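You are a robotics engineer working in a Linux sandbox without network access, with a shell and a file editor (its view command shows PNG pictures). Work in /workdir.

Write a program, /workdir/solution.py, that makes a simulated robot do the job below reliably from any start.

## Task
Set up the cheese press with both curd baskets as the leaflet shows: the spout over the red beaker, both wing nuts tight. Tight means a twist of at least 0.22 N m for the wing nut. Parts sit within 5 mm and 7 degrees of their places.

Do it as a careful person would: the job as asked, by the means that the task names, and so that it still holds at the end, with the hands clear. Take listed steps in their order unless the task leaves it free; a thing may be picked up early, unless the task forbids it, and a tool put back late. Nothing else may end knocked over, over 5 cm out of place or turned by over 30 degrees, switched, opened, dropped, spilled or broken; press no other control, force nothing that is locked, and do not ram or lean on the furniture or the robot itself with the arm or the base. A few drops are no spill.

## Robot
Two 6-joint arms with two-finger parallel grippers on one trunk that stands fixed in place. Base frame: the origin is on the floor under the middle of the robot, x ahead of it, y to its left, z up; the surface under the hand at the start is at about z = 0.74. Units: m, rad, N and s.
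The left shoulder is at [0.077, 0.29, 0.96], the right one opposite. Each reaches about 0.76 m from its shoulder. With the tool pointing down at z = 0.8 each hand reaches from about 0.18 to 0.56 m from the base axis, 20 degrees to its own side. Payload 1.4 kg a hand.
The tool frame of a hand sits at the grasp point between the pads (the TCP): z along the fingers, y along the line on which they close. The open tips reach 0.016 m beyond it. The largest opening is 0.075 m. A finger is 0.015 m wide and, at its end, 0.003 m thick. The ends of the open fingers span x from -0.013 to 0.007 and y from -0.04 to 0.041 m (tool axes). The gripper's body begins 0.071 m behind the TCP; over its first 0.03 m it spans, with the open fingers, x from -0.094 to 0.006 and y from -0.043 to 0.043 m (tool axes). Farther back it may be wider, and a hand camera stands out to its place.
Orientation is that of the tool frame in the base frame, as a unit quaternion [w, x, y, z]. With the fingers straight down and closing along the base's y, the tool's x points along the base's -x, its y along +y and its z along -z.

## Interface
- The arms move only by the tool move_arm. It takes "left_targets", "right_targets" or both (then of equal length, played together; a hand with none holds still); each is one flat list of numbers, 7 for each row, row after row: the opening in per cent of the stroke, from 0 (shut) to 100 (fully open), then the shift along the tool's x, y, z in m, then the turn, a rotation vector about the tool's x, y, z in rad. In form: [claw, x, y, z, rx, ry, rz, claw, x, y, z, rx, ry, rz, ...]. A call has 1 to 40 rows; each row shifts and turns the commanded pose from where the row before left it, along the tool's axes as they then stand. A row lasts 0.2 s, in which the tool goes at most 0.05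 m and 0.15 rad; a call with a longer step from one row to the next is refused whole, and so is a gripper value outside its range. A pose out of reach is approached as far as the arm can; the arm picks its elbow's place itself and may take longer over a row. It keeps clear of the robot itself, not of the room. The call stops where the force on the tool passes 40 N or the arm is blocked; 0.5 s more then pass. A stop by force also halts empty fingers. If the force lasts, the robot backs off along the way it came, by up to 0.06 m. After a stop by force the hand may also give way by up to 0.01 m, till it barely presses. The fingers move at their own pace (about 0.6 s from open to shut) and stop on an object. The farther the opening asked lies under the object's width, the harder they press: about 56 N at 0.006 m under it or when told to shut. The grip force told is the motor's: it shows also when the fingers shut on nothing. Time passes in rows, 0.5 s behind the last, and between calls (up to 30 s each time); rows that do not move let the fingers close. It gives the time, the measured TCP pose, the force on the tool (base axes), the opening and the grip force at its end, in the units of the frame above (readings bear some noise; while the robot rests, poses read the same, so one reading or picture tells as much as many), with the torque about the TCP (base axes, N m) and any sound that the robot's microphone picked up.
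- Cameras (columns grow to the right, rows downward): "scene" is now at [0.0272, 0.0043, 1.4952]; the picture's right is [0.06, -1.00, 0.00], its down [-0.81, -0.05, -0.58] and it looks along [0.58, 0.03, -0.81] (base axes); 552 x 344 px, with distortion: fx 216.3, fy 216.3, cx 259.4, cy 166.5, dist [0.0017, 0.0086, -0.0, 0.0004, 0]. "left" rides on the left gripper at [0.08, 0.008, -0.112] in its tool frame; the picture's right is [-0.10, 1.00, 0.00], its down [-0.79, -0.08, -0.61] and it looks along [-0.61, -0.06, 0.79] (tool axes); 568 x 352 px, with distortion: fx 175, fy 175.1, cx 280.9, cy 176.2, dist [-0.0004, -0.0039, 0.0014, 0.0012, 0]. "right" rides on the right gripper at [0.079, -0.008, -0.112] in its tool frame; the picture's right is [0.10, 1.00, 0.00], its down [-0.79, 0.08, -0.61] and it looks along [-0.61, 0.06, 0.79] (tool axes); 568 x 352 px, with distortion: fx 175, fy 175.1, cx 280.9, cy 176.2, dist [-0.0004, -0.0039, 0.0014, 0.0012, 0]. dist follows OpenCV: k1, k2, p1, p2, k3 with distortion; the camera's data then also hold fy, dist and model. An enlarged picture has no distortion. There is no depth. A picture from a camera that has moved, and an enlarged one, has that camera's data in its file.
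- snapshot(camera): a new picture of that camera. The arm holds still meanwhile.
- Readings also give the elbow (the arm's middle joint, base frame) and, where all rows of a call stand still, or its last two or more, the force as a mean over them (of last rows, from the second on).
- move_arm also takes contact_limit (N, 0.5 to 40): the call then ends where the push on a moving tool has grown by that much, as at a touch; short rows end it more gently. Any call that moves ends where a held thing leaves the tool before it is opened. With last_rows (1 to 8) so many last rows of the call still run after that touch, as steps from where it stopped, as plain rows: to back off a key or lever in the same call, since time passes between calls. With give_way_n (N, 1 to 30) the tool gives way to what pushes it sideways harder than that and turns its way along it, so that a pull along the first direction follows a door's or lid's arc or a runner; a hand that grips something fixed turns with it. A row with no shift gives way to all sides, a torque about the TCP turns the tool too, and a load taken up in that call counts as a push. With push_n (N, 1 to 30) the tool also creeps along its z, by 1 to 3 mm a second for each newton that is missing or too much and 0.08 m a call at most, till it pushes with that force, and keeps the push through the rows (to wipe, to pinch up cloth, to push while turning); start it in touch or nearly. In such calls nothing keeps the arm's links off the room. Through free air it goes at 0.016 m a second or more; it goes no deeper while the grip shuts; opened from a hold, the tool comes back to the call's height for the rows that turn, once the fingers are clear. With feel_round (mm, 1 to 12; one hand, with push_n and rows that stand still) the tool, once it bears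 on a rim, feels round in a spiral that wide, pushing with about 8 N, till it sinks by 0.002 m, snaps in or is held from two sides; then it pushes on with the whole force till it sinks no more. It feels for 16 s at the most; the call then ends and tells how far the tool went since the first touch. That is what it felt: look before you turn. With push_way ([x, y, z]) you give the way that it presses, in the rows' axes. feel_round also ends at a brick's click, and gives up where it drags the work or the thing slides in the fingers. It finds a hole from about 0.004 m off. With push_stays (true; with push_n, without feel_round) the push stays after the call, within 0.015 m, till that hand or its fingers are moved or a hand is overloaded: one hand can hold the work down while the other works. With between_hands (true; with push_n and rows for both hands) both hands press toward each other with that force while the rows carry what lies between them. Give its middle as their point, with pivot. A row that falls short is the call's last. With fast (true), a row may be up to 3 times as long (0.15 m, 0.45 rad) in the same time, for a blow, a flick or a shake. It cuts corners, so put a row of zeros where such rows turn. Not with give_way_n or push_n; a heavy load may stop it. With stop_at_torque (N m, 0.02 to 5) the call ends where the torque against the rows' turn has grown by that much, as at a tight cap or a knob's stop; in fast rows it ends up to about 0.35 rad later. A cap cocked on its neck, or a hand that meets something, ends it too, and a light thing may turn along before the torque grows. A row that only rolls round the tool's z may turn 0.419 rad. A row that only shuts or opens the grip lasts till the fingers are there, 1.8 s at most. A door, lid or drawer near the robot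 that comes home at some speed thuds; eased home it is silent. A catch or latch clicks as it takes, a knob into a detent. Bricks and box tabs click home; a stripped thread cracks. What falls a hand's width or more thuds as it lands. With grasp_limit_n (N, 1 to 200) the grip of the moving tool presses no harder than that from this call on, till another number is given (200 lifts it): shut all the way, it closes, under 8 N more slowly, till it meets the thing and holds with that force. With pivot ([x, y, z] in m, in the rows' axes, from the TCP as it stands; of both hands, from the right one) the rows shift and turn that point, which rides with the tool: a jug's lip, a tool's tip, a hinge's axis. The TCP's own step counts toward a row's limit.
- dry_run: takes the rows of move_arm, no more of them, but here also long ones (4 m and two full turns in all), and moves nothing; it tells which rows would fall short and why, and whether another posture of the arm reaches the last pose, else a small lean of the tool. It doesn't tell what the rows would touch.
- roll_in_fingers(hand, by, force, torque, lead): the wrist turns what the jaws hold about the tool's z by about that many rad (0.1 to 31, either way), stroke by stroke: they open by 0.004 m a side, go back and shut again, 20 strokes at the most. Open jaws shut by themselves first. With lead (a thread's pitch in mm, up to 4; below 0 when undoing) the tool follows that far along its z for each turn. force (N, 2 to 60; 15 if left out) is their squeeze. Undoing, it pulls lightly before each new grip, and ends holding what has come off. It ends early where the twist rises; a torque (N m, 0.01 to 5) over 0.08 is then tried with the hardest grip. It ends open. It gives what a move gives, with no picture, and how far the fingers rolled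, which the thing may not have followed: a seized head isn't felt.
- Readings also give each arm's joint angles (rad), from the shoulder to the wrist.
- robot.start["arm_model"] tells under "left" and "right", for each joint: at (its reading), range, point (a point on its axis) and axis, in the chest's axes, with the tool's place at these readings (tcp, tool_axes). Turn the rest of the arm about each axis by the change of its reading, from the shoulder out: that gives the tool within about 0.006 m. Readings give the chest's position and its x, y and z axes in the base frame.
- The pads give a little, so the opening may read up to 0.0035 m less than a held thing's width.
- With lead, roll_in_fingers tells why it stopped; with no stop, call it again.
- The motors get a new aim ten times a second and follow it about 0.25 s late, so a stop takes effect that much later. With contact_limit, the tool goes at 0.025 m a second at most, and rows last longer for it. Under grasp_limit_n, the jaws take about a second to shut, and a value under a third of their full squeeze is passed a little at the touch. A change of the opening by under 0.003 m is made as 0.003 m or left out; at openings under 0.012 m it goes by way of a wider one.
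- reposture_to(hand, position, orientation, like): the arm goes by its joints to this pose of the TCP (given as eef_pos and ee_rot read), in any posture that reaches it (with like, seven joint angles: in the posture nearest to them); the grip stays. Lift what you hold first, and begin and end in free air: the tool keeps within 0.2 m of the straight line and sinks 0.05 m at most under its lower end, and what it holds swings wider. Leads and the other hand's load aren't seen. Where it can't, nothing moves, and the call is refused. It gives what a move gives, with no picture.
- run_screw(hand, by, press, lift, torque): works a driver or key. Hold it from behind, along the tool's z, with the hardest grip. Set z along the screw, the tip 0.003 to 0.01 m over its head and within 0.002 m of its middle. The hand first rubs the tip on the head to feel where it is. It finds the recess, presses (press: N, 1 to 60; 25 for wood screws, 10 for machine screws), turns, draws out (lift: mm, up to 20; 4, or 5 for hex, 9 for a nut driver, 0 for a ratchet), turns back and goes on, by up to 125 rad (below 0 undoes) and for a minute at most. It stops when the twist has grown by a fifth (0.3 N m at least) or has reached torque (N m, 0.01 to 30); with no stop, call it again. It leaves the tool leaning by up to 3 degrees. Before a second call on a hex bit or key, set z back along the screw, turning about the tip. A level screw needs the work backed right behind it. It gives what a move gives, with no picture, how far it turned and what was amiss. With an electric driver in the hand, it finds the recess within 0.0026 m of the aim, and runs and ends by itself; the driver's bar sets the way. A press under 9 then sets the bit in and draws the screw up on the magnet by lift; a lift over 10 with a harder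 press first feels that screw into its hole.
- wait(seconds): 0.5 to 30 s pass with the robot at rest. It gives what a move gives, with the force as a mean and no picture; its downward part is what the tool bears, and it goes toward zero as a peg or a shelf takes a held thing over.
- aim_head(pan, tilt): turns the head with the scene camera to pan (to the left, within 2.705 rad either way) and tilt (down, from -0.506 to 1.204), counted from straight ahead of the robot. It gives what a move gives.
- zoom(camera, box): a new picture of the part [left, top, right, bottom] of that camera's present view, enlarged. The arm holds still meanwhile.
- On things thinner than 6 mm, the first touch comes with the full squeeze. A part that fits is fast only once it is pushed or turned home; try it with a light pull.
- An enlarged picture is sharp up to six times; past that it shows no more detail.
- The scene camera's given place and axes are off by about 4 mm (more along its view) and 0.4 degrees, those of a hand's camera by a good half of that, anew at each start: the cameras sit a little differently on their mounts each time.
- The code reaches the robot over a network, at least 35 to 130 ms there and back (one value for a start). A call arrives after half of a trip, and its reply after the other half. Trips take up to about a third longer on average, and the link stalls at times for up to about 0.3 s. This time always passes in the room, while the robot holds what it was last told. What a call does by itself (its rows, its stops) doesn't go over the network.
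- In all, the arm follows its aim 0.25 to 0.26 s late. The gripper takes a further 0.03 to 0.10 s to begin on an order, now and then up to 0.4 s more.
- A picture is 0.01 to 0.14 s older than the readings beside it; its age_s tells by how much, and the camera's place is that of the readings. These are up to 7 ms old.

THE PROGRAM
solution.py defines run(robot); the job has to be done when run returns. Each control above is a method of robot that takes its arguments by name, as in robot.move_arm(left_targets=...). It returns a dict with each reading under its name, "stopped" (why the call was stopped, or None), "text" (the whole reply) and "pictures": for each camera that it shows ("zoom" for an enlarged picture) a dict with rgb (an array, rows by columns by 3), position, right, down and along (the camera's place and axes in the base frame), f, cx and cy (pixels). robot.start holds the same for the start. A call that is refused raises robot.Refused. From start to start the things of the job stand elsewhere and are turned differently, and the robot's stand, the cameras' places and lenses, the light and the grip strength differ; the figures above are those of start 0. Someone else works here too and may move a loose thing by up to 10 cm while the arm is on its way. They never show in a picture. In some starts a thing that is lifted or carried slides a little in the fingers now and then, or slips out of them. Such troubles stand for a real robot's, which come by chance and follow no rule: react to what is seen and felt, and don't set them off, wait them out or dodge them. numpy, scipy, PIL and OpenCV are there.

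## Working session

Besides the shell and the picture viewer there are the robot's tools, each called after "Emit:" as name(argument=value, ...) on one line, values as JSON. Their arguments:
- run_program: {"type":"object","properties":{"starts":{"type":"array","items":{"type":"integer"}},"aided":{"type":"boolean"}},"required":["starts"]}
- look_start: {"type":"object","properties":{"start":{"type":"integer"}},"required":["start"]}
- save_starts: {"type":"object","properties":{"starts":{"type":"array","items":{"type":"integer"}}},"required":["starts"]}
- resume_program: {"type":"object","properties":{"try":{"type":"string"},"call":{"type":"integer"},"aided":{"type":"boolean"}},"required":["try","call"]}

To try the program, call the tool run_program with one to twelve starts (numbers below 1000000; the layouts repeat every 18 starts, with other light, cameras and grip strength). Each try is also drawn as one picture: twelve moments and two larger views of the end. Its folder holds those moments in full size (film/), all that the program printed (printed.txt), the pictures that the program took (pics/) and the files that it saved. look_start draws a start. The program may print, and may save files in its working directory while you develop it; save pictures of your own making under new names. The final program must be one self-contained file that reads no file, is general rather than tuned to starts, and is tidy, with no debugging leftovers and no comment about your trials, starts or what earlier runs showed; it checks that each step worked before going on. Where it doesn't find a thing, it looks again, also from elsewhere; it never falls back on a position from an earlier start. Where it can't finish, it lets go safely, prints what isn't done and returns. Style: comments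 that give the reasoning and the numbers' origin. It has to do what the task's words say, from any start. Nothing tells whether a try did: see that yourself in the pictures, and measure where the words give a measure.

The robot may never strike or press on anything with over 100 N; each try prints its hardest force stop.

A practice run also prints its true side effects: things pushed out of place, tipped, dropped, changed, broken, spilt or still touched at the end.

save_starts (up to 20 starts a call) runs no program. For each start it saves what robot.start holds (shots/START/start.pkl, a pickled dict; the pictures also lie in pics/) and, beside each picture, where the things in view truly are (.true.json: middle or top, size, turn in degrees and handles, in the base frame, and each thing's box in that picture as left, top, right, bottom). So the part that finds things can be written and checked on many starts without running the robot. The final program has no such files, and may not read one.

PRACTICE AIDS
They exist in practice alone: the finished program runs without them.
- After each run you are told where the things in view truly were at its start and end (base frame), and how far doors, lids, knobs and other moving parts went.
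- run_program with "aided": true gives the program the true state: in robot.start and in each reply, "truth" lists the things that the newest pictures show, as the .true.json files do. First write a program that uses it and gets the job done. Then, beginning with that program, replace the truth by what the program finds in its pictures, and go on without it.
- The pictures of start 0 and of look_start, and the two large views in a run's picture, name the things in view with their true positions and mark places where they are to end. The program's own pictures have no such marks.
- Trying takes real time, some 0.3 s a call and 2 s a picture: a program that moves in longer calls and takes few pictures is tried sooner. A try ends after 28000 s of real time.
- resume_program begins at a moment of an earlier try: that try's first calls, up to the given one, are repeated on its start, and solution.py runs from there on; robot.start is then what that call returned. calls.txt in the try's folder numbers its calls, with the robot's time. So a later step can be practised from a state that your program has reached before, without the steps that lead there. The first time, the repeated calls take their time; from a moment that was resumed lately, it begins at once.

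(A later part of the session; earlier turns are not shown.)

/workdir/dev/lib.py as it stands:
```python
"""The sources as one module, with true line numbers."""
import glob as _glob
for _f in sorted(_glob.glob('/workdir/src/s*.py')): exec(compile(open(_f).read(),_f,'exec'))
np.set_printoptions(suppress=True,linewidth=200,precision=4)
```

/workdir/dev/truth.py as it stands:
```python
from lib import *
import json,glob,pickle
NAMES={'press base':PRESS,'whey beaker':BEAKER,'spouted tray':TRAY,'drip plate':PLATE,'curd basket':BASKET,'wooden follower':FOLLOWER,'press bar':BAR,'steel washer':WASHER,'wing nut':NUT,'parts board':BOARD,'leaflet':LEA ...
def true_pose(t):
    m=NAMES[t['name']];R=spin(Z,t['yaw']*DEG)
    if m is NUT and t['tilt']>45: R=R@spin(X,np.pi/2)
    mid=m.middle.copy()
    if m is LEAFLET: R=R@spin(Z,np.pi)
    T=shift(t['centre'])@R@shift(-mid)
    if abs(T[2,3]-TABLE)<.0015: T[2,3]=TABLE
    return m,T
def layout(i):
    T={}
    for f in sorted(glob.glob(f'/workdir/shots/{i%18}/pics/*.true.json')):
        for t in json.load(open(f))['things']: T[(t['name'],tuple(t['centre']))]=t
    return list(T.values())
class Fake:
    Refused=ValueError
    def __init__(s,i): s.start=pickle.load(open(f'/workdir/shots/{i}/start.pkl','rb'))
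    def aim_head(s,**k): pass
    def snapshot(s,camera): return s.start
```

```bash
cd /workdir; sed -n 420,780p src/s9_job.py; cat src/s8_swing.py
```

```text
        scores = [self.look(camera, [thing] + guides, view) for camera in cameras for view in views]
        seen = np.any([[(score or 0) > FOUND for score in row] for row in scores], 0)
        if not seen[0]:
            raise Trouble(f'the {thing.model.name} is not seen in the hand')
        return seen[1:].any()

    def set_down(self, arm, seat):
        """Lines the held part up over its seat, lowers it, and lets go once it is seen there."""
        thing, turn = arm.held, seat.arrival(self, arm)

        def tool(height, aside=(0, 0)):
            grasp = arm.way.roll @ inverse(thing.local)
            return shift([*aside, height]) @ seat.pose() @ turn @ grasp

        self.travel(arm, tool(seat.entry + 0.022))
        if seat.base is self.table:     # nothing has to fit here, so it only feels for the top
            arm.settle(tool(0.02), thing.local[:3, 3], within=2 * MM)
            # If spot after spot seems taken, it is the part that hangs lower than was thought.
            if arm.lower(tool(-0.01), thing.local[:3, 3]) > 0.025 + 4 * MM * self.troubles:
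                raise Trouble('that spot on the table is not free')
            return self.let_go(arm, seat, turn)
        arm.settle(tool(seat.entry + 0.02), thing.local[:3, 3], within=1.5 * MM)
        if not self.watch(arm, seat, [arm.camera, self.scene]):
            raise Trouble('the press is not where it was')
        for along, across in ROD_RETRIES if len(seat.rods) == 1 else RETRIES:
            arm.settle(tool(seat.entry + 0.008), thing.local[:3, 3], within=1 * MM)
            self.watch(arm, seat, [arm.camera, self.scene])
            sight = thing.pose()[:3, 3] - arm.camera.pose()[:3, 3]
            aside = spin(Z, np.arctan2(sight[1], sight[0]))[:2, :2] @ [along * MM, across * MM]
            point = thing.local[:3, 3]
            arm.settle(tool(seat.entry + 0.004, aside), point, within=0.5 * MM)
            if seat.entry > 0.01 and arm.lower(tool(seat.entry - 5 * MM, aside), point,
                                               stride=1.5 * MM if seat.rods else 3 * MM) > 1 * MM:
                continue
            if seat.rods:
                with suppress(Slip):    # a nut stays behind where it meets the thread
                    arm.lower(tool(seat.drop or -3 * MM), point, guided=True)
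            else:   # pressed on, the part would be dragged aside, and with it those below
                arm.lower(tool(0.5 * MM), point)
            self.watch(arm, seat, [arm.camera])
            off = inverse(seat.pose()) @ thing.pose()
            # A part that is to slide the last bit only has to be well on its rod.
            left = seat.entry - 4 * MM if seat.drop else 3 * MM
            if off[2, 3] < left and length(off[:2, 3]) < max(4 * MM, seat.slack):
                return self.let_go(arm, seat, turn)
        raise Trouble(f'the {thing.model.name} does not go into its place')

    def let_go(self, arm, seat, turn):
        thing = arm.held
        if seat.rods or seat.base is self.table:    # here the hand presses, so it eases off
            with suppress(Slip):
                arm.glide(rise(1 * MM) @ arm.pose())
        pose = thing.pose()
        arm.grip(arm.way.pinch.opening)
        arm.held = None
        if thing.lies():
            pose = rise(seat.pose()[2, 3] - pose[2, 3]) @ pose
        else:
            pose = upright(seat.pose() @ turn if seat.rods else pose, seat.pose()[2, 3])
        doubt = thing.rests(2, 3) if seat.base is self.table else thing.doubts(1.5, 1.5, 1.5, 2)
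        if seat.rods:   # it is on the rods within its holes' play, wherever it has pushed them
            doubt = thing.doubts(0.4, 1, 1, 0.25 if thing.model is BAR else 4)
            self.press.loosen(self.press.rests(1, 0.5))
        thing.put(seat.base, pose, doubt)
        arm.glide(rise(HOVER) @ arm.pose())
        restless, arm.way = thing.lies() or arm.way.pinch.rough, None
        if restless or not any([self.sees(camera, thing) for camera in (arm.camera, self.scene)]):
            if seat.base is not self.table:
                raise Trouble(f'the {thing.model.name} is not seen where it was let go')
            self.park(arm)      # it may have rolled or tipped over, so it is searched for anew
            self.lose(thing)
            self.survey(thing)

    def put_away(self, arm):
        """Sets the held part down on the table, where there is room to take it up again.

        It is set down as it is seen in the fingers; failing that, as it was taken.
        """
        thing, way = arm.held, arm.way
        seen = not way.pinch.rough and way.pinch.fits(arm.width) and self.sees(arm.camera, thing)
        spots = self.spots(thing, 200)
        poses = np.array([spot.pose() for spot in spots])
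        room = self.clearance(poses[:, None, :3, 3] + [0, 0, 0.08], 0.04,
                              [other for other in self.things if other is not thing])
        for grasp in (way.roll @ inverse(thing.local) if seen else way.tool, way.tool):
            tools = rise(SHORT[-1]) @ poses @ way.pinch.turns[:2] @ grasp
            costs = hand_costs(self, arm, tools, way.pinch.opening, thing, HOVER).min(0)
            if costs.min() < np.inf:
                break
        thing.local = inverse(grasp) @ way.roll
        self.set_down(arm, spots[np.argmin(costs + [spot.burden for spot in spots] - 60 * room)])

    def clear_hands(self):
        """Gets both hands empty and parked, from wherever a trouble has left them."""
        for arm in self.arms:
            # A part that has shifted in the fingers is kept, unless it may be a rod that they hold.
            at_press = self.clearance(carry(arm.pose(), PAD)[None], 0, [self.press]) < 12 * MM
            if arm.held and not arm.way.pinch.fits(arm.width) and (arm.width < 2 * MM or at_press):
                self.lose(arm.held)
                arm.held = None
            if arm.way:
                with suppress(Trouble):
                    if not arm.held:
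                        arm.grip(arm.way.pinch.opening)
                    arm.glide(aloft(arm.pose(), HOVER))
            if arm.held:
                self.put_away(arm)
            arm.way = None
        for arm in self.arms:
            self.park(arm)

    def recover(self):
        """Checks on everything that is in view, and searches for what is not where it was."""
        self.clear_hands()
        for thing in self.things[1:]:
            if thing is self.suspect and thing.parent is not self.press:
                self.lose(thing)
            elif (thing is self.suspect or thing.parent is not self.press) and (
                    self.outline(self.scene, thing)[1] > 0.5 and thing.model is not LEAFLET
                    and not self.sees(self.scene, thing)):
                self.lose(thing)
        thing = self.suspect
        for seat in self.seats:     # a part that was lost near its seat may well sit in it
            if (thing in self.missing and seat.model is thing.model and seat.part in (None, thing)
                    and (not seat.on or seat.on.part)
                    and length((thing.last - seat.pose())[:3, 3]) < 0.09):
                turns = np.arange(6 if thing.model is NUT else 1) * np.pi / 6
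                self.seek(thing, self.press, seat.pose() @ spin(Z, turns), 2, 4, 4, 10)
        self.survey(thing)


# ---------------------------------------------------------------------------- the job

REACH = 0.55    # farther from both shoulders than this, a hand cannot swing round a rod
PULL = 0.035    # the press is drawn nearer by this much at most, well within the task's 5 cm


class Job(Porter):

    def __init__(self, robot):
        super().__init__(robot)
        self.press, self.ground = self.missing[0], None
        self.suspect = None     # the part last handled
        self.twists = [0.12]    # what the motors read while a nut runs free
        self.ghosts = [Thing(self.belief, model, np.eye(4)) for model in (PRESS, STACK)]
        self.seats = []

        def seat(model, x, y, z, entry, **options):
            self.seats.append(Seat(model, self.press, shift([x * MM, y * MM, z * MM]), entry,
                                   **options))
            return self.seats[-1]

        # The leaflet's order.  The heights add up from the parts' sizes.
        seat(BEAKER, 0, RING_Y, PLINTH, 24)     # it sinks 5 mm beside the pedestal
        below = seat(TRAY, 0, 0, PEDESTAL, 7)
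        for model, z, entry, play in ((BASKET, 62, 14, 3), (FOLLOWER, 90, 24, 0.5),
                                      (PLATE, 115, 7, 0.3), (BASKET, 126, 14, 3),
                                      (FOLLOWER, 154, 24, 0.5)):
            below = seat(model, 0, 0, z, entry, on=below, play=play)
        self.bar = seat(BAR, 0, 0, 186, 37, rods=(-ROD_X, ROD_X))
        for x in (-ROD_X, ROD_X):   # the fingers reach below a washer, so it slides the last bit
            seat(WASHER, x, 0, 204, 19, on=self.bar, drop=7, rods=[x], tips=(0, -10, 10, -20, 20))
        # A rod's top 11 mm have no thread.
        self.nuts = [seat(NUT, x, 0, 212, 11, on=self.bar, rods=[x], spins=range(0, 180, 15))
                     for x in (-ROD_X, ROD_X)]
        self.undone = [f'the {seat.model.name} is not in place' for seat in self.seats]
        self.undone.append('the wing nuts are not tight')

    def insist(self, step, *arguments):
        """Does a step; after a trouble it sorts things out and begins that step anew."""
        for self.troubles in range(10):
            try:
                if self.troubles:
                    self.recover()
                return step(*arguments)
            except Trouble as trouble:
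                print(f'Trouble: {trouble}.')
        raise Trouble('ten tries have failed')

    def work(self):
        self.unfold()
        self.insist(self.get_ready)
        # The far nut comes first, as the hand passes close over the near rod to turn it.
        self.nuts.sort(key=lambda seat: -seat.pose()[0, 3])
        for seat in self.seats[:-2]:
            for nut in self.all(NUT):
                self.insist(self.make_way, nut)
            if seat is self.bar:
                self.insist(self.draw_near, self.press.pose()[:3, 3].copy())
            self.insist(self.fill, seat)
            self.undone.pop(0)
        # Each nut is run down before the next is tightened, so that the bar comes down level.
        self.insist(self.screw, self.nuts[0], False)
        self.undone.pop(0)
        self.insist(self.screw, self.nuts[1], True)
        self.undone.pop(0)
        for seat in 3 * self.nuts:
            if self.insist(self.screw, seat, True) < 60 * DEG:
                break
        self.undone.pop(0)
        self.inspect()

    def inspect(self):
        """A last look at the beaker and the spout; the stack itself is clamped by now."""
        self.clear_hands()
        for seat in self.seats[:2]:
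            seat.part.loosen(seat.part.rests(1, 1))
            score, seat.slack = self.look(self.scene, [seat.part])[0], 5 * MM
            if score is not None and score < FOUND or not seat.holds(seat.part):
                self.undone.append(f'the {seat.model.name} is not seen in its place')

    def get_ready(self):
        self.look(self.scene, [self.table])
        self.search(self.scene, 3)
        if self.press in self.missing:
            raise Trouble('the press is not found')
        for arm in self.arms:
            self.calibrate(arm)
        self.survey()
        self.ground = np.array([thing.pose()[:3, 3] for thing in self.things
                                if thing.model not in (CHASSIS, LEAFLET)])

    def fill(self, seat):
        """Brings a part to the seat, by way of the table where one grasp will not do."""
        taken = [other.part for other in self.seats if other is not seat]
        for _ in range(7):
            parts = [part for part in self.all(seat.model) if part not in taken]
            there = [part for part in parts if part.parent is self.press]
            if there and seat.holds(there[0]):
                seat.part = there[0]
                return
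            if there:   # each new grasp may shift what is below, so less is asked of the next try
                seat.slack = max(seat.slack, min(seat.slack + 1.2 * MM, 4.7 * MM))
            # The part last handled goes first, as it may have fallen onto another.
            last = [part for part in parts if part is self.suspect]
            self.move(*self.plan(there or last or parts, seat))
        raise Trouble(f'the {seat.model.name} does not stay in its place')

    def pull(self):
        """The arm that is to draw the press nearer, and the shift: none if both rods are near."""
        ways = [min([(arm, (arm.foot - seat.pose())[:3, 3] * [1, 1, 0]) for arm in self.arms],
                    key=lambda way: length(way[1])) for seat in self.nuts]
        arm, way = max(ways, key=lambda way: length(way[1]))
        return arm, way / length(way) * PULL * (length(way) > REACH)

    def make_way(self, nut):
        """Sets a nut aside if the finished stack would shut it in."""
        for ghost in self.ghosts:
            ghost.local = shift(self.pull()[1]) @ self.press.pose()
        with self.imagining(self.ghosts):
            shut_in = Station(self, nut, nut.level()).least() > 2 * HAND_OVER
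        if shut_in and (self.station(nut).least() < np.inf or self.rough_way(nut)):
            self.move(*self.plan([nut], self.nuts[0], self.ghosts))

    def draw_near(self, origin):
        """Pulls the press nearer by a rod, held so low that it slides and does not tip."""
        arm, pull = self.pull()
        if not pull.any() or length(self.press.pose()[:3, 3] - origin) > PULL / 4:
            return
        grips = shift([(x * MM, 0, z * MM) for x in (-ROD_X, ROD_X) for z in (75, 90, 105)])
        tools = (self.press.pose() @ grips[:, None, None]
                 @ spin(Z, np.arange(0, 360, 10) * DEG)[:, None]
                 @ spin(Y, np.array([-60, -67, -74]) * DEG) @ DOWN @ rise(-5 * MM))
        tools = tools.reshape(-1, 4, 4)
        costs = sum(hand_costs(self, arm, poses, 0.03, ignore, 0) for poses, ignore in (
            (tools, None), (tools @ rise(-0.04), None), (shift(pull) @ tools, self.press)))
        if costs.min() == np.inf:
            return
        grip = inverse(self.press.pose()) @ tools[costs.argmin()]
        self.park(self.other(arm))
        arm.opening = 0.03
        self.travel(arm, self.press.pose() @ grip @ rise(-0.04))
        if not self.sees(arm.camera, self.press):
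            raise Trouble('the press is not where it was')
        arm.settle(self.press.pose() @ grip, within=1 * MM)
        start = arm.pose()
        try:
            arm.grip(0, grasp_limit_n=200)
            # The soft arm stretches by a few centimetres before the press follows.
            for share in np.arange(0.15, 2.5, 0.15):
                arm.glide(shift(share * pull) @ start, 3 * MM)
                if (arm.pose() - start)[:3, 3] @ pull > 0.9 * PULL ** 2:
                    break
        finally:
            moved = shift((arm.pose() - start)[:3, 3])
            arm.glide(moved @ start)
            arm.grip(0.03)
            arm.glide(moved @ start @ rise(-0.04))
        # It has turned about the rod by some degrees as it trailed.
        rod = shift([np.sign(grip[0, 3]) * ROD_X * MM, 0, 0])
        turns = rod @ spin(Z, np.arange(-12, 13, 4) * DEG) @ inverse(rod)
        poses = moved @ self.press.pose() @ turns
        self.press.loosen(self.press.rests(4, 2))
        if not (self.suppose(self.scene, self.press, poses) and self.sees(arm.camera, self.press)):
            raise Trouble('the press is not seen after the pull')

    def screw(self, seat, tight):
        """Sets a nut on and turns it down to its washer, or till it is tight; returns how far."""
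        self.fill(seat)
        nut, bar = seat.part, self.bar.part
        self.suspect = nut
        swing = max((Swing(self, arm, nut) for arm in self.arms),
                    key=lambda swing: swing.span - swing.cost / 2)
        arm, total, fast = swing.arm, 0, False
        if swing.span < 90 * DEG:
            raise Trouble('neither hand can swing round the wing nut')

        def height():
            """Finds the wings; returns how far the nut is above its washer.

            Under one nut alone the bar gives way and tilts, so a level bar's height counts too.
            """
            nut.loosen(np.diag(sigmas(0.1, 0.3, 0.1, 10) ** 2))
            bar.loosen(bar.doubts(0.2, 0.15, 0.1, 0.1))
            self.press.loosen(self.press.rests(0.5, 0.3))
            turns = nut.local @ spin(Z, np.arange(6) * np.pi / 6)
            if not self.suppose(arm.camera, nut, turns, [bar, self.press]):
                raise Trouble('the wing nut is not seen on its rod')
            over_bar = inverse(np.array([bar.local, self.bar.place])) @ nut.local
            return over_bar[:, 2, 3].min() - BAR.height - WASHER.height

        self.park(self.other(arm))
        arm.opening = STRADDLE
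        self.travel(arm, swing.clear())
        height()
        arm.settle(swing.clear(), within=1.5 * MM)
        try:
            swing.enter()
            for _ in range(70):     # 7 mm of thread are 35 of the shortest strokes
                above = height()
                if fast and above < 2.5 * MM or not tight and above < 0.5 * MM:
                    return total
                # The stop comes about a millimetre after the washer is touched.
                step = 6 if above < 1 * MM else 25 if above < 2.5 * MM else 180
                turned, fast = swing.stroke(step * DEG, 5 * MM * (above > 5 * MM), self.twists)
                total += turned
            raise Trouble('the wing nut does not come down')
        finally:
            arm.grip(STRADDLE)
            arm.glide(swing.clear())


def run(robot):
    job = Job(robot)
    try:
        job.work()
    except (Trouble, robot.Refused) as trouble:
        print(f'Given up: {trouble}.')
    for _ in range(3):
        with suppress(Trouble, robot.Refused):
            job.clear_hands()
    print('Not done: ' + '; '.join(job.undone) + '.' if job.undone else 'The press is set up.')


# ---------------------------------------------------------------------------- wing nuts
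# The hand straddles the nut with its closing line level, shuts, and swings clockwise about the rod.
# It holds the nut by the wings' tips, or by the hub with the wings between the fingers.  At any
# other angle the shutting fingers would wedge the nut round, and with a tight nut the whole press.

PITCH = 1.25 * MM   # of an M8 thread
STRADDLE = 58 * MM
NOTCH = 5 * DEG     # a swing is planned in such steps
# The twist (N m) beyond that of free running at which the nut is tight.  It is about twice what
# the task asks, as the motors tell it only roughly; the press turns on the table at about 1.
TIGHT = 0.42


class Swing:
    """One hand's swing about a nut.

    Far from the shoulder the wrist's ranges allow it only if the lean changes on the way.
    """

    def __init__(self, world, arm, nut):
        self.arm, self.nut = arm, nut
        bearing = np.arctan2(*(nut.pose() - arm.foot)[1::-1, 3])
        headings, leans = bearing - np.arange(-30, 31) * NOTCH, np.arange(17) * NOTCH
        tools = self.poses(headings[:, None], leans)
        costs = hand_costs(world, arm, tools, STRADDLE, nut, 0)
        costs[arm.solve(tools)[..., 2] < -0.72] = np.inf    # a swing overshoots at the elbow
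        changes = np.abs(np.subtract.outer(leans, leans)) / NOTCH
        tolls = np.where(changes < 2.5, 0.05 * changes ** 2, np.inf)
        best, paths = (0, []), [(0, [])] * len(leans)
        for row, gains in enumerate(1 - costs / 10):
            offers = np.array([worth for worth, _ in paths]) - tolls
            paths = [(offer.max() + gain, paths[offer.argmax()][1] + [(row, column)])
                     if gain > -np.inf else (0, [])
                     for column, (offer, gain) in enumerate(zip(offers, gains))]
            best = max(best, *paths)
        rows, columns = np.array(best[1] or [(0, 0)]).T
        # From 100 degrees on, two strokes make half a turn, so only the best 110 are used.
        count = min(len(rows), 23)
        window = np.convolve(costs[rows, columns], np.ones(count), 'valid')
        kept = slice(window.argmin(), window.argmin() + count)
        self.start, self.leans = headings[rows[kept][0]], leans[columns[kept]]
        self.span, self.cost = (count - 1) * NOTCH, window.min() / count
        self.swung = self.span / 2

    def poses(self, headings, leans):
        """Tool poses with the fingers' lowest corner 3 mm over the washer, centred on the hub."""
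        beyond = np.interp(leans, np.array([0, 30, 45, 65, 90]) * DEG, [-7.5, -3, 1, 8, 12])
        above = np.interp(leans, np.array([60, 90]) * DEG, [3, 7])
        return (shift(self.nut.pose()[:3, 3]) @ spin(Z, headings)
                @ shift(np.stack([beyond, 0 * beyond, above], -1) * MM)
                @ spin(Y, -leans) @ DOWN @ shift(-TIP_CORNERS[0]))

    def tool(self, swung):
        """The tool's pose (or poses) after it has swung so far."""
        return self.poses(self.start - swung,
                          np.interp(swung, np.arange(len(self.leans)) * NOTCH, self.leans))

    def move(self, end, sink=0):
        swung = np.linspace(self.swung, end, int(abs(end - self.swung) / NOTCH) + 2)[1:]
        self.swung = end
        self.arm.sweep(rise(-sink) @ self.tool(swung), 12 * MM)

    def enter(self):
        """Centres the open fingers round the nut; they clear its wings by 7 mm."""
        self.arm.settle(self.tool(self.swung), within=1 * MM)
        if length(self.arm.miss(self.tool(self.swung), PAD)) > 7 * MM:
            raise Trouble('a finger is caught on the wing nut')

    def clear(self):
        """The tool's pose when it is drawn back from the nut."""
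        return self.tool(self.swung) @ rise(-0.03)

    def bite(self):
        """Swings back as far as a hold can be had, and shuts.  Returns the wings' play there.

        The tips hold with the wings -6 to 5 degrees ahead of the closing line.  The hub holds
        from 75 to 102 degrees; under load the wings then fall back to 66, against the fingers.
        """
        ahead = (self.start + np.pi / 2 - heading(self.nut.pose()) + 6 * DEG) % np.pi - 6 * DEG
        by_tips = ahead < 75 * DEG
        self.move(max(0, ahead - (5 if by_tips else 102) * DEG))
        self.enter()
        self.arm.grip(0, grasp_limit_n=200)
        if self.arm.width < 1.5 * MM:
            raise Trouble('the fingers missed the wing nut on its rod')
        return 0 if by_tips else ahead - self.swung - 66 * DEG

    def stroke(self, step, sink, twists):
        """Turns the nut on, feeling after each step.  Returns how far, and whether it is tight.

        The hand aims lower by sink, to keep a nut down till its thread has taken.
        twists gathers the readings, most of which are those of free running.  At its stop the
        nut and the wrist together yield a degree for 0.08 N m.
        """
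        arm, play = self.arm, self.bite()
        first, width, twist, strained = self.swung, arm.width, 0, 0
        with suppress(Slip):
            if sink:
                self.move(first, sink)
            # The limit on strained steps is for a press that turns before the twist is reached.
            while self.swung < self.span and twist < TIGHT and strained < play + 16 * DEG:
                size = step if twist < TIGHT / 3 else 2 * DEG
                self.move(min(self.span, self.swung + size), sink)
                twist = arm.wrench[5] - np.median(twists)
                twists.append(arm.wrench[5])
                strained = strained + size if twist > TIGHT / 2 else 0
        tight = abs(arm.width - width) < 3 * MM and (
            twist > TIGHT or twist > 0.7 * TIGHT and strained > play + 16 * DEG)
        turned = self.swung - first
        arm.grip(STRADDLE)
        self.nut.local = self.nut.local @ rise(-PITCH * turned / (2 * np.pi))
        self.move(self.span / 2)
        return turned, tight
```

```bash
cd /workdir; ls runs | tail -20; ls runs/055_start140 | head -20; head -c 1500 runs/055_start140/calls.txt; echo; cat runs/055_start140/printed.txt; cat dev/hooks.py
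```

```text
054_start124
054_start126
054_start128
054_start129
054_start72
054_start82
054_start90
054_start92
055_start132
055_start133
055_start134
055_start135
055_start136
055_start137
055_start138
055_start139
055_start140
055_start141
055_start142
055_start143
calls.txt
film
film.png
pics
printed.txt
solution.py
1 1.2 s aim_head
2 1.3 s snapshot
3 3.0 s move_arm
4 6.2 s move_arm
5 7.6 s move_arm
6 9.2 s move_arm
7 13.8 s move_arm
8 16.2 s move_arm
9 16.3 s zoom
10 16.6 s zoom
11 16.8 s zoom
12 16.9 s zoom
13 17.0 s zoom
14 17.1 s zoom
15 17.2 s zoom
16 17.4 s zoom
17 17.5 s zoom
18 17.6 s zoom
19 19.4 s zoom
20 21.3 s zoom
21 21.8 s zoom
22 22.3 s zoom
23 22.8 s zoom
24 23.5 s zoom
25 23.8 s zoom
26 24.0 s zoom
27 24.3 s zoom
28 24.6 s zoom
29 24.9 s zoom
30 25.2 s zoom
31 26.0 s zoom
32 26.9 s zoom
33 27.7 s zoom
34 28.6 s zoom
35 29.1 s zoom
36 29.6 s zoom
37 30.1 s zoom
38 30.4 s zoom
39 30.6 s zoom
40 31.0 s zoom
41 31.3 s zoom
42 31.6 s zoom
43 32.4 s zoom
44 32.8 s zoom
45 33.3 s zoom
46 34.1 s zoom
47 35.0 s zoom
48 39.4 s move_arm
49 39.5 s zoom
50 43.1 s move_arm
51 43.2 s zoom
52 46.6 s move_arm
53 46.7 s zoom
54 47.9 s wait
55 48.0 s zoom
56 49.1 s wait
57 49.2 s zoom
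58 50.4 s wait
59 55.3 s move_arm
60 55.5 s zoom
61 59.7 s move_arm
62 59.9 s zoom
63 61.0 s wait
64 61.1 s zoom
65 66.2 s move_arm
66 66.3 s zoom
67 70.8 s move_arm
68 76.5 s move_arm
69 76.6 s zoom
70 80.2 s move_arm
71 80.4 s zoom
72 85.4 s move_arm
73 85.5 s zoom
74 90.0 s move_arm
75 90.2 s zoom
76 94.0 s move_arm
77 94.1 s zoom
78 95.3 s wait
79 95.4 s zoom
80 99.3 s move_arm
81 99.5 s zoom
82 106.1 s move_arm
83 110.8 s move_arm
84 111.6 s move_arm
85 112.4 s move_arm
86 112.5 s zoom
87 113.9 s move_arm
88 114.0 s zoom
89 115.0 s move_arm
90 115.8 s move_arm
91 116.7 s move_arm
92 117.5 s move_arm
93 1
Trouble: a finger is caught on the wing nut.
Trouble: a finger is caught on the wing nut.
Trouble: a finger is caught on the wing nut.
Trouble: a finger is caught on the wing nut.
Trouble: a finger is caught on the wing nut.
Trouble: a finger is caught on the wing nut.
Trouble: a finger is caught on the wing nut.
Trouble: a finger is caught on the wing nut.
Trouble: a finger is caught on the wing nut.
Trouble: a finger is caught on the wing nut.
Given up: ten tries have failed.
Not done: the wing nut is not in place; the wing nuts are not tight.
"""Development harness: call counting, logging of fits, checkpoints."""
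from truth import *
import lib,time,os,functools,traceback
class Proxy:
    def __init__(s,robot): s._r=robot;s.n=0;s.start=robot.start;s.Refused=robot.Refused;s.last=robot.start;s.clock=robot.start['clock'];s.truth=[]
    def __getattr__(s,k):
        if k.startswith('_'): raise AttributeError(k)
        f=getattr(s._r,k)
        def g(**kw):
            r=f(**kw);s.n+=1;s.last=r;s.clock=r.get('clock',s.clock)
            if 'left_eef_pos' in r: s.reading=r
            if r.get('truth'): s.truth=r['truth']
            if r.get('stopped'): say('STOPPED',r['stopped'])
            if 'out of reach' in r.get('text',''): say('STOPPED',[l for l in r['text'].splitlines() if 'out of reach' in l])
            for line in r.get('text','').splitlines():
                if any(w in line.lower() for w in('sound','heard','thud','click','crack')): say('SOUND',line)
            return r
        return g
    def __getstate__(s): return {'n':s.n}
    def __setstate__(s,d): s.__dict__.update(d)
G={'log':open('log.txt','a') if 'runs' in os.getcwd() else None,'t0':time.time(),'k':0,'fits':[]}
def say(*a): print(f"[{G['robot'].n:4d} {G['robot'].clock:5.0f}s {time.time()-G['t0']:4.0f}]",*a,file=G['log'],flush=True)
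def mm(v): return np.round(np.asarray(v)*1e3,1)
def md(g): return f'{mm(g[:3])} {np.degrees(g[3:]).round(1)}'
def overlay(pic,fits):
    im=pic.rgb.copy()
    for f in fits:
        for T,c in((f.expected,(255,0,255)),(f.pose,(0,255,0))):
            for u in pic.project(carry(T,f.points))[::1 if c[1] else 3]: cv2.circle(im,tuple((u*16).astype(int)),12,c,-1,cv2.LINE_AA,4)
    return im
_fit=World.fit
def fit(self,pic,thing,*jolt):
    f=_fit(self,pic,thing,*jolt)
    if G.get('quiet') or G.get('many') and not(f and f.score>.5): return f
    if not hasattr(pic,'k'): G['k']=pic.k=G['robot'].n;pic.fits=[]
    if f is None: say('  fit',pic.camera.name,thing.model.name,'not in view');return f
    if jolt and pic.fits and f.score<pic.fits[-1].score+.06: return f
    g=gap(f.expected,f.pose);pic.fits.append(f);R=thing.pose()[:3,:3]
    say(f'  {"JOLT" if jolt else "fit"} {pic.camera.name} {thing.model.name} n={len(f.points)} sc={f.score:.2f} d={md(np.r_[R@g[:3],R@g[3:]])} chi={np.sqrt(g@f.prior@g):.1f} sig={mm(np.sqrt(f.doubt.diagonal()[:3]))}')
    os.makedirs('fits',exist_ok=True);cv2.imwrite(f'fits/{pic.k:04d}.jpg',overlay(pic,pic.fits)[...,::-1],[cv2.IMWRITE_JPEG_QUALITY,80])
    return f
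World.fit=fit
_suppose=World.suppose
def suppose(s,cam,th,poses,*a,**k):
    G['many']=len(poses)>3
    try: return _suppose(s,cam,th,poses,*a,**k)
    finally: G['many']=False
World.suppose=suppose
_find=Search.find
def find(self,thing,kind):
    G['quiet']=True
    try: r=_find(self,thing,kind)
    finally: G['quiet']=False
    say('find',self.camera.name,thing.model.name,'MISSING '+str(np.round(r,3).tolist()) if thing in self.world.missing else f'{thing.pose()[:3,3].round(3)} tilt {np.degrees(tilt(thing.pose())):.0f} {off_truth(thing)}');return r
Search.find=find
def off_truth(th):
    m=th.model;ts=[t for t in G['robot'].truth if NAMES.get(t['name']) is m]
    if not ts: return ''
    c=carry(th.pose(),m.middle);t=min(ts,key=lambda t:length(c-t['centre']))
    return f"| est-true {mm(c-t['centre'])} true {t['centre']} tilt {t['tilt']} yaw {t['yaw']}"
def wrap(cls,name,fmt):
    f=getattr(cls,name)
    @functools.wraps(f)
    def g(self,*a,**k):
        r=f(self,*a,**k);say(name,fmt(self,r,*a,**k));return r
    setattr(cls,name,g)
wrap(Arm,'settle',lambda s,r,tool,point=PAD,**k:f'{s.side} miss {mm(s.miss(tool,point))} {np.degrees(length(gap(s.pose(),tool)[3:])):.2f}')
wrap(Arm,'lower',lambda s,r,tool,point=PAD,**k:f'{s.side} above {mm(r)} miss {mm(s.miss(tool,point))} F {G["robot"].last[s.side+"_force"]}')
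if os.environ.get('STEER'): wrap(Arm,'steer',lambda s,r,tool,point,onward=0,free=0:f'      miss {mm(s.miss(rise(onward)@tool,point))} rot {np.degrees(gap(s.pose(),tool)[3:]).round(2)} lead {mm(s.lead[:3])}')
wrap(Arm,'grip',lambda s,r,o,**k:f'{s.side} {mm(o)} -> {mm(s.width)} {s.squeeze}N')
wrap(World,'travel',lambda s,r,arm,goal:f'{arm.side} to {arm.pose()[:3,3].round(3)} q {arm.joints.round(2)}')
def calib(job):
    for a in job.arms: say(a.side,'dq',np.degrees(a.offset).round(1),'sag',mm(a.sag),'foot',mm(a.foot_error),'cam',md(gap(a.camera.mount,a.camera.local)))
def compare(job,only=None):
    G['robot'].snapshot(camera='scene')
    for t in G['robot'].last.get('truth',[]):
        m=NAMES[t['name']]
        if only is not None and m is not only.model or not job.all(m): continue
        th=min(job.all(m),key=lambda th:length(carry(th.pose(),m.middle)-t['centre']))
        if only in(None,th): say('  truth',m.name,'est-true',mm(carry(th.pose(),m.middle)-t['centre']),'true',t['centre'],'tilt',t['tilt'],'est',np.degrees(tilt(th.pose())).round(1),'yaw',t['yaw'])
def checkpoint(job,name):
    pickle.dump(job,open(f'{name}.pkl','wb'));say('CHECKPOINT',name,'call',job.robot.n)
for _cls in (Model,Pinch):
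    def _red(self): 
        for k,v in vars(lib).items():
            if v is self: return (_get,(k,))
        for m,ps in PINCHES.items():
            ps=ps+ROUGH.get(m,[])
            if self in ps: return (_pinch,(m,ps.index(self)))
    _cls.__reduce__=_red
def _get(k): return getattr(lib,k)
def _pinch(m,i): return (PINCHES[m]+ROUGH.get(m,[]))[i]
def begin(robot):
    G['robot']=Proxy(robot);return G['robot']
def resume(robot,path):
    job=pickle.load(open(path,'rb'));n=job.robot.n;job.robot.__init__(robot);job.robot.n=n;G['robot']=job.robot
    for a in job.arms: a.offset,a.sag,a.foot_error,a.play=np.split(a.errors,[6,11,14])
    return job
def which(robot): return int(os.getcwd().split('start')[-1].split('_')[0])

def truths(job,names=('wing nut',)):
    r=G['robot'].snapshot(camera='scene')
    for t in r.get('truth',[]):
        if t['name'] in names: say('  TRUTH',{k:v for k,v in t.items() if k not in('box','size','name')})
def shot(job,name,arm,point,r=.04):
    ims=[]
    for cam in (arm.camera,job.scene):
        px=cam.pixels(point+r*np.r_[np.eye(3),-np.eye(3)]);ims.append(cv2.resize(cam.enlarge(px.min(0),px.max(0)).rgb,(568,352)))
    cv2.imwrite(f'shot_{name}.jpg',np.vstack(ims)[...,::-1])
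def state(arm,tag=''):
    r=G['robot'].reading;T=arm.pose();A=arm.links(arm.aim())[-1];g=gap(T,A);R=T[:3,:3]
    say(tag,'pad',mm(carry(T,PAD)),'lag',md(np.r_[R@g[:3],R@g[3:]]),'F',r[arm.side+'_force'],'M',r[arm.side+'_moment'],'w',mm(arm.width),'held',mm(arm.held.pose()[:3,3]) if arm.held else '')

def before(cls,name,fmt):
    f=getattr(cls,name)
    @functools.wraps(f)
    def g(self,*a,**k):
        say('>>',name,fmt(self,*a,**k))
        try: return f(self,*a,**k)
        except Trouble as t:
            if not hasattr(t,'told'): t.told=1;say('!! TROUBLE',t,'@',' < '.join(f'{x.name}:{x.lineno}' for x in traceback.extract_tb(t.__traceback__)[::-1] if x.name!='g'))
            raise
    setattr(cls,name,g)
def lean(T): return f'{np.degrees(np.arcsin(-T[2,0])):.0f}'
before(Porter,'move',lambda s,th,c,to:f"{th.model.name} {th.pose()[:3,3].round(3)} {c.arm.side} pinch {(PINCHES[th.model]+ROUGH.get(th.model,[])).index(c.pinch)}{'R'*c.pinch.rough} cost {c.cost:.1f} lean {lean(th.level(c.pinch.rough)@c.tool)} tilt {np.degrees(tilt(th.pose())):.0f} roll {np.degrees(np.arcsin(th.pose()[2,0])):.0f} to "+(f"{to.base.model.name} {to.pose()[:3,3].round(3)} tilt {np.degrees(tilt(to.pose())):.0f}" if to else 'AWAY'))
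for _n in('recover','clear_hands','survey','trace'): before(Porter,_n,lambda s,*a:'')
before(Porter,'put_away',lambda s,a:a.side)
before(Porter,'peek',lambda s,t,l:t.model.name)
before(Porter,'lose',lambda s,t:t.model.name)
wrap(Porter,'locate',lambda s,r,t,si:f'{len(si)} sights {t in s.things} {t.pose()[:3,3].round(3)} {off_truth(t)}')
wrap(Porter,'match',lambda s,r,c,t,p,poses,*a:f'{c.name} {t.model.name} {len(poses)} poses {r} tilt {np.degrees(tilt(t.pose())):.0f} {off_truth(t)}')
wrap(Seat,'arrival',lambda s,r,w,a:f'lean {lean(s.pose()@r@a.way.roll@inverse(a.held.local))} slid {md(gap(a.way.tool,a.way.roll@inverse(a.held.local)))}')
_move=Porter.move
def move(s,th,c,to):
    _move(s,th,c,to);say('== moved',th.model.name,'off seat',md(gap(to.base.pose()@to.place,th.pose())) if to else '',off_truth(th))
Porter.move=move
wrap(Surveyor,'calibrate',lambda s,r,a:f"{a.side} dq {np.degrees(a.offset).round(1)} foot {mm(a.foot_error)} {off_truth(s.press)}")
wrap(Swing,'stroke',lambda s,r,step,sink,tw:f'turned {r[0]/DEG:.0f} tight {r[1]} span {s.span/DEG:.0f} last {np.round(tw[-6:],2)} {off_truth(s.nut)}')
wrap(Swing,'bite',lambda s,r:f'at {s.swung/DEG:.0f} play {r/DEG:.0f} width {mm(s.arm.width)}')
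def _stepper(name):
    f=getattr(Job,name)
    @functools.wraps(f)
    def g(self,*a):
        if G['log'] and not any(x.held or x.way for x in self.arms) and not G.get('depth'): checkpoint(self,f'cp{self.robot.n:04d}')
        G['depth']=G.get('depth',0)+1
        try: return f(self,*a)
        finally: G['depth']-=1
    setattr(Job,name,g);before(Job,name,lambda s,*a:' '.join(x.model.name if hasattr(x,'model') else str(x) for x in a))
for _n in('get_ready','fill','draw_near','screw'): _stepper(_n)
def full(robot,path=None):
    """The whole program, or its rest from a checkpoint."""
    try:
        if path:
            job=resume(robot,path);job.unfold=lambda:0
            if job.ground is not None: job.get_ready=lambda:0
            Job.__getstate__=lambda s:{k:v for k,v in vars(s).items() if k not in('unfold','get_ready')}
            job.undone=['x']*13;lib.Job=lambda r:setattr(lib,'Job',Job) or job;lib.run(job.robot)
        else: lib.run(begin(robot))
    except Enough as e: say('ENOUGH',e);print('ENOUGH',e)
    except BaseException: say(traceback.format_exc());raise
    import resource;u=resource.getrusage(resource.RUSAGE_SELF);say('END cpu',round(u.ru_utime+u.ru_stime),'MB',u.ru_maxrss//1024)

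_let_go=Porter.let_go
def let_go(s,arm,seat,turn):
    if seat.rods:
        th=arm.held;off=(th.pose()-seat.pose())[:3,3];v=(th.pose()-arm.camera.pose())[:3,3];a=np.arctan2(v[1],v[0])
        say('ONROD',th.model.name,'along,across,z',mm(spin(Z,-a)[:3,:3]@off),'elev %.0f'%np.degrees(np.arcsin(-v[2]/length(v))),'tilt %.1f'%np.degrees(tilt(th.pose())))
    return _let_go(s,arm,seat,turn)
Porter.let_go=let_go
class Enough(BaseException): pass
_recover=Porter.recover
def recover(s):
    G['troubles']=G.get('troubles',0)+1
    if G['troubles']>G.get('most',14): raise Enough('too many troubles')
    return _recover(s)
Porter.recover=recover
_send=Arm.send
def send(s,*a,**k):
    if G.get('robot') and time.time()-G['t0']>G.get('minutes',130)*60: raise Enough('out of real time')
    return _send(s,*a,**k)
Arm.send=send
def fast():
    """Only two strokes a nut."""
    G['minutes']=55;_stroke=Swing.stroke
    def stroke(s,*a):
        r=_stroke(s,*a);s.count=getattr(s,'count',0)+1
        if s.count==2: raise StopIteration
        return r
    Swing.stroke=stroke;_screw=Job.screw
    def screw(s,seat,tight):
        if getattr(seat,'done',0): return 0
        try: _screw(s,seat,tight)
        except StopIteration: seat.done=1
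        return 0
    Job.screw=screw

def stack(tag):
    """True offsets of the stack from the press's axis, in the press's axes (aided runs)."""
    if not G['robot'].start.get('truth'): return
    T=G['robot'].snapshot(camera='scene').get('truth',[]);p=[t for t in T if t['name']=='press base']
    if not p: return
    P=true_pose(p[0])[1];out=[]
    for t in sorted(T,key=lambda t:t['centre'][2]):
        if NAMES[t['name']] in(BEAKER,TRAY,BASKET,FOLLOWER,PLATE) and t['centre'][2]>.775:
            o=inverse(P)@true_pose(t)[1];v=o[:2,3]*1e3-[0,RING_Y*(NAMES[t['name']] is BEAKER)]
            out.append(f"{t['name'].split()[-1][:3]} {v[0]:.1f},{v[1]:.1f}"+(f"/{np.degrees(heading(o)):.0f}" if 'tray' in t['name'] else ''))
    say('STACK',tag,'|',' '.join(out))
def _stack_after(cls,name,fmt):
    f=getattr(cls,name)
    def g(self,*a):
        r=f(self,*a);stack(fmt(*a));return r
    setattr(cls,name,g)
_stack_after(Porter,'move',lambda th,*a:th.model.name);_stack_after(Job,'draw_near',lambda *a:'pull');_stack_after(Job,'screw',lambda *a:'screw')
_find_spout=World.find_spout
def find_spout(s,pic,tray):
    T=tray.local;G['quiet']=True
    try: _find_spout(s,pic,tray)
    finally: G['quiet']=False
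    if length(gap(T,tray.local))>1e-6: say('SPOUT turned',np.degrees(gap(T,tray.local)[5]).round())
World.find_spout=find_spout
```

```bash
cd /workdir; cat src/s6_world.py
```

```text
# ---------------------------------------------------------------------------- world

FAR = 0.05      # clearances are told apart only up to here
FOUND = 0.4     # a true fit finds 0.55 to 0.95 of a part's edges, a chance one under 0.3


class World:
    """The belief with its members: looking at things, and keeping clear of them."""

    def __init__(self, robot):
        self.robot = robot
        self.belief = Belief()
        self.arms = [Arm(robot, self.belief, side) for side in ('left', 'right')]
        for arm in self.arms:
            arm.camera = Camera(robot, self.belief, robot.start['pictures'][arm.side], arm)
        # With the head set so, the whole table is in view; it stays, so its errors stay too.
        robot.aim_head(pan=0.1, tilt=0.9)
        self.scene = Camera(robot, self.belief, robot.snapshot(camera='scene')['pictures']['scene'])
        self.table = Thing(self.belief, CHASSIS, rise(TABLE))
        self.things, self.troubles = [self.table], 0
        self.missing = [Thing(self.belief, model, np.eye(4))
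                        for model, kind in KINDS.items() for _ in range(kind.count)]

    @contextmanager
    def imagining(self, ghosts):
        things, self.things = self.things, [*self.things, *ghosts]
        try:
            yield
        finally:
            self.things = things

    def lose(self, thing):
        self.things.remove(thing)
        self.missing.append(thing)
        thing.last, thing.vague = thing.pose(), False

    def regain(self, thing):
        self.missing.remove(thing)
        self.things.append(thing)

    def all(self, model):
        return [thing for thing in self.things if thing.model is model]

    def other(self, arm):
        return self.arms[arm is self.arms[0]]

    def hidden(self, points, eye, ignore=(), arms=None):
        """Which points are hidden from the eye, by things or by the arms."""
        hidden = np.zeros(len(points), bool)
        rays = points - eye
        reach = length(rays)
        rays /= reach[:, None]

        def crossed(centres, radii):
            along = (rays @ (centres - eye).T).clip(0, reach[:, None])
            return length(eye + along[..., None] * rays[:, None] - centres) < radii

        for arm in self.arms if arms is None else arms:
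            centres, radii = arm.balls(arm.joints, arm.width, LIMBS + SHOULDER)
            others = length(centres - eye) > 0.04   # not the camera's own case and stalk
            hidden |= crossed(centres[others], radii[others] + 2.5 * MM).any(1)
        for thing in self.things:
            pose, model = thing.pose(), thing.model
            if thing not in ignore and crossed(carry(pose, model.middle)[None], model.radius).any():
                back = inverse(pose)
                hidden |= model.hides(carry(back, points), carry(back, eye))
        return hidden

    def outline(self, camera, thing, picture=None):
        """The thing's edge points in the camera's view or in a picture, and their share of all."""
        pose, eye = thing.pose(), camera.pose()[:3, 3]
        outline = thing.model.outline(carry(inverse(pose), eye), (picture or camera).f)
        points = carry(pose, outline[0])
        if picture:
            seen = picture.inside(picture.project(carry(inverse(camera.pose()), points)))
        else:
            pixels = camera.pixels(points)
            seen = np.all((pixels > 0) & (pixels < camera.size), 1)
        seen[seen] = ~self.hidden(points[seen], eye, [thing])
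        return [part[seen][::seen.sum() // 500 + 1] for part in outline], seen.mean()

    def look(self, camera, things, around=None):
        """Takes one picture of the things, or of the points given, and learns from it.

        Returns each thing's score (the share of its edges found), or None if it is out of view.
        """
        if around is None:
            around = np.concatenate([carry(thing.pose(), self.outline(camera, thing)[0][0])
                                     for thing in things])
        if len(around) < 2:
            return [None] * len(things)
        picture = self.picture(camera, things[0], around)
        if things[0].model is TRAY:
            self.find_spout(picture, things[0])
        return [self.recognise(picture, thing) for thing in things]

    def find_spout(self, picture, tray):
        """Tries other turns, as a fit can settle with the spout's two walls mixed up."""
        tray.loosen(np.diag(sigmas(0, 0, 0, 1.5) ** 2))
        turns, scores = tray.local @ spin(Z, np.r_[0:17:4, -4:-17:-4] * DEG), []
        for tray.local in turns:
            fit = self.fit(picture, tray)
            scores.append(fit.spout if fit else 0)
        tray.local = turns[np.argmax(scores) if max(scores) > max(scores[0], FOUND) + 0.08 else 0]

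    def picture(self, camera, thing, around):
        """An enlarged picture of these points, with a margin for the doubt about the thing."""
        pixels = camera.pixels(around)
        doubt = self.belief.doubt(camera, thing)
        margin = 3 + 2 * camera.f * np.sqrt(np.trace(doubt[:3, :3])) / length(
            around.mean(0) - camera.pose()[:3, 3])
        return camera.enlarge(pixels.min(0) - margin, pixels.max(0) + margin)

    def fit(self, picture, thing, jolt=0):
        outline, share = self.outline(picture.camera, thing, picture)
        if len(outline[0]) < 18:
            return None
        fit = Fit(picture, self.belief.relative(picture.camera, thing)[0],
                  self.belief.doubt(picture.camera, thing) + jolt, outline, thing.model.rough)
        fit.share, fit.spout, spout = share, 0, fit.edges >= BOWL_EDGES
        # The spout alone tells the tray's turn, and the tray from the drip plate.  In its true
        # place it scores 0.5 to 0.8, anywhere else up to 0.35.
        if thing.model is TRAY and spout.sum() > 15:
            fit.spout = fit.matches()[spout].mean()
            fit.score = min(fit.score, fit.spout + 0.05)
        return fit

    def recognise(self, picture, thing):
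        """Fits the thing and learns from it.  A clearly better fit farther off means a jolt."""
        fit = self.fit(picture, thing)
        if not fit:
            return None
        # A few points match anywhere, and a rod alone cannot tell a jolt from a flaw in its width.
        telling = fit.share > 0.15 if thing.model is PRESS else len(fit.points) > 40
        if fit.score < 2 * FOUND and telling:
            jolt = (thing.doubts(4, 4, 7, 7) if thing.parent in self.arms
                    else thing.doubts(1, 1, 1, 1) if thing.parent not in (None, self.table)
                    else thing.rests(4, 5) if thing.model is PRESS else thing.doubts(4, 2, 3, 5))
            jolted = self.fit(picture, thing, jolt)
            if jolted.score > max(fit.score, FOUND) + 0.12:
                thing.loosen(jolt)
                fit = jolted
        if fit.score > FOUND:
            self.belief.fuse(picture.camera, thing, fit.pose, *fit.evidence())
        return fit.score

    def suppose(self, camera, thing, poses, others=(), least=FOUND, share=0):
        """Looks for the thing in several poses on its parent, and then for the others.

        It is found if it has the least score where this share of its edges is in view.
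        """
        around = np.concatenate([carry(thing.pose() @ inverse(thing.local) @ pose, thing.model.hull)
                                 for pose in poses])
        picture, first, scores = self.picture(camera, thing, around), thing.local, []
        for thing.local in poses:
            fit = self.fit(picture, thing)
            possible = (fit and fit.share > share
                        and not self.overlaps(thing, camera.pose() @ fit.pose))
            scores.append(fit.score if possible else 0)
        if max(scores) <= least:
            thing.local = first
            return False
        thing.local = poses[np.argmax(scores)]
        for part in (thing, *others):
            self.recognise(picture, part)
        return True

    def overlaps(self, thing, pose):
        """Whether a good part of the thing would be inside others: then their edges were fitted."""
        others = [other for other in self.things if other is not thing]
        points = carry(pose, thing.model.inside)[:, None]
        return np.mean(self.clearance(points, 0, others) < 0) > 0.25

    def sees(self, camera, thing):
        return (self.look(camera, [thing])[0] or 0) > FOUND

    def confirms(self, arm, thing, share):
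        """False if a camera has this share of the thing's edges in view, yet none finds it."""
        missed = False
        for camera in (arm.camera, self.scene):
            score = self.look(camera, [thing])[0]
            if score is not None and score > FOUND:
                return True
            missed |= score is not None and self.outline(camera, thing)[1] > share
        return not missed

    def clearance(self, centres, radii, things):
        """For each row of balls: the least distance to these things, up to FAR."""
        least = np.full(centres.shape[:-1], FAR) + radii
        for thing in things:
            pose, model = thing.pose(), thing.model
            near = length(centres - carry(pose, model.middle)) < model.radius + least
            if near.any():
                distance = model.distance(carry(inverse(pose), centres[near]))
                least[near] = np.minimum(least[near], distance)
        return (least - radii).min(-1)

    def room(self, arm, joints, width):
        """Clearance of the arm and of what it holds, in each of these postures."""
        centres, radii = arm.balls(joints, width)
        if arm.held:
            load = arm.held.model.hull
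            centres = np.concatenate([centres, carry(arm.links(joints)[-1] @ arm.held.local,
                                                     load)], 1)
            radii = np.r_[radii, np.full(len(load), 2 * MM)]
        room = self.clearance(centres, radii, [t for t in self.things if t is not arm.held])
        # A missing part may stand anywhere; the baskets are the tallest.
        floor = TABLE + (BASKET.height if self.missing else 0)
        room = np.min([room, (centres[..., 2] - radii).min(1) - floor,
                       arm.own_room(joints, width)], 0)
        other = self.other(arm)
        balls = other.balls(other.joints, other.width, LIMBS + SHOULDER)
        for centre, radius in zip(*(part[2 * len(FINGER) - 1::2] for part in balls)):
            if length(centres[:, 0] - centre).min() < 0.45:
                room = np.minimum(room, (length(centres - centre) - radii).min(1) - radius - 0.02)
        return room

    def route(self, arm, goal):
        """Postures from here to the goal and the room at each, by a tree from either end."""
        width = arm.width if arm.held else max(arm.width, arm.opening)
        ends = np.array([arm.aim(), goal])
        end_room = self.room(arm, ends, width)
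        lean = tilt(arm.links(ends)[-1] @ arm.held.local).max() if arm.held else None

        def passable(joints):
            # Near the ends there cannot be more room than at them.
            eased = end_room - 2 * MM + 0.12 * travel_cost(joints[:, None], ends)
            good = self.room(arm, joints, width) > np.minimum(wanted * MM, eased.min(1))
            if arm.held:
                good &= tilt(arm.links(joints)[-1] @ arm.held.local) < lean + 15 * DEG
            return good

        def between(a, b):
            return np.linspace(a, b, int(travel_cost(a, b) / 0.012) + 2)[1:]

        def joined(a, b):
            return passable(between(a, b)[::4]).all() and passable(between(a, b)).all()

        trees = [[ends[0]]], [[ends[1]]]    # each entry is a chain of postures from that end
        for wanted in (25, 25, 18, 12, 12, 8, 8):
            fresh = self.waypoints(arm, ends)
            fresh = fresh[passable(fresh)][:40]
            for node in [goal, *fresh[travel_cost(fresh[:, None], ends).sum(1).argsort()]]:
                chains = []
                for tree in trees:
                    nearest = sorted(tree[1:], key=lambda chain: travel_cost(chain[-1], node))
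                    chain = next((c for c in tree[:1] + nearest[:3] if joined(c[-1], node)), None)
                    if chain:
                        tree.append(chain + [node])
                        chains.append(chain)
                if len(chains) == 2:
                    stops = chains[0] + [node] + chains[1][::-1]
                    path = np.concatenate([between(a, b) for a, b in zip(stops, stops[1:])])
                    return path, self.room(arm, path, width)
        raise Trouble(f'the {arm.side} arm finds no free way')

    def waypoints(self, arm, ends, count=400):
        """Random postures above and between the ends, which keep a load level."""
        tools = arm.links(ends)[-1][RANDOM.integers(2, size=count)]
        places = arm.links(ends[0] + RANDOM.beta(0.4, 0.4, (count, 1)) * (ends[1] - ends[0]))[-1]
        scatter = RANDOM.uniform(0, 1, count) ** 1.5
        tools = spin(Z, RANDOM.normal(0, 1.2 * scatter)) @ tools
        if not arm.held:
            tools = tools @ spin(Y, RANDOM.normal(0, 0.6 * scatter))
        tools[:, :3, 3] = places[:, :3, 3] + RANDOM.normal(0, 0.1, (count, 3)) * scatter[:, None]
        tools[:, 2, 3] += RANDOM.uniform(0, 0.25, count)
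        # From a tight place the way out is mostly straight up, or straight back.
        steps, at = RANDOM.uniform(0.01, 0.05) * np.arange(1, 5)[:, None], arm.links(ends)[-1]
        joints = arm.solve(np.concatenate([*rise(steps) @ at, *at @ rise(-steps), tools]))
        return joints[leeway(joints) > 0.02]

    def travel(self, arm, goal):
        """Takes the arm to a tool pose or to joint readings, slower where there is less room."""
        goal = arm.reach(goal) if np.ndim(goal) == 2 else np.asarray(goal, float)
        arm.lead[:] = 0
        path, room = self.route(arm, goal)
        # The arm cuts corners by about a third of a row, as it follows 0.25 s late.
        arm.follow(path, np.clip(0.8 * room, 8 * MM, 30 * MM if arm.held else 40 * MM))
```

```bash
cd /workdir; cat /tmp/pk.py; grep -h STOPPED runs/05[34]_start*/log.txt runs/049_start*/log.txt | sed 's/^\[[^]]*\] //' | cut -c1-200 | sed 's/[0-9.]\+/N/g' | sort | uniq -c | sort -rn | head -20
```

```text
import re,glob,numpy as np
for f in sorted(glob.glob('/workdir/runs/05[34]_start*/log.txt')+glob.glob('/workdir/runs/049_start*/log.txt')):
    rows={'left':[],'right':[]};cal=0
    for l in open(f):
        if 'calibrate right' in l and 'dq' in l: cal=1
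        m=re.search(r'travel (\w+) to \[(.*?)\] q \[(.*?)\]',l)
        if m and cal:
            q=np.array(m[3].split(),float)
            if abs(abs(q[0])-1.5)<.08 and abs(q[1])<.08 and abs(q[2]+.1)<.08 and abs(q[3]+.3)<.08: rows[m[1]].append([int(l[1:5]),*np.array(m[2].split(),float),*(q-[np.sign(q[0])*1.5,0,-.1,-.3,0,0])])
    out=f.split('/')[3]
    for s in rows:
        r=np.array(rows[s])
        if len(r)>1:
            d=(r[:,1:4]-r[0,1:4])*1e3;k=np.linalg.norm(d,axis=1).argmax();out+=f' | {s} n={len(r)} max@{r[k,0]:.0f} {d[k].round()} dq{abs(r[:,4:]).max():.2f}'
    print(out)
     10 STOPPED stopped in row N (left hand): the held thing left the tool; the commanded pose is now the measured one
      7 STOPPED stopped in row N (right hand): the held thing left the tool; the commanded pose is now the measured one
      1 STOPPED ["right hand out of reach, approached as far as the arm can: row N (row N: the arm can't take that pose from this posture; short by N m and N rad)"]
```

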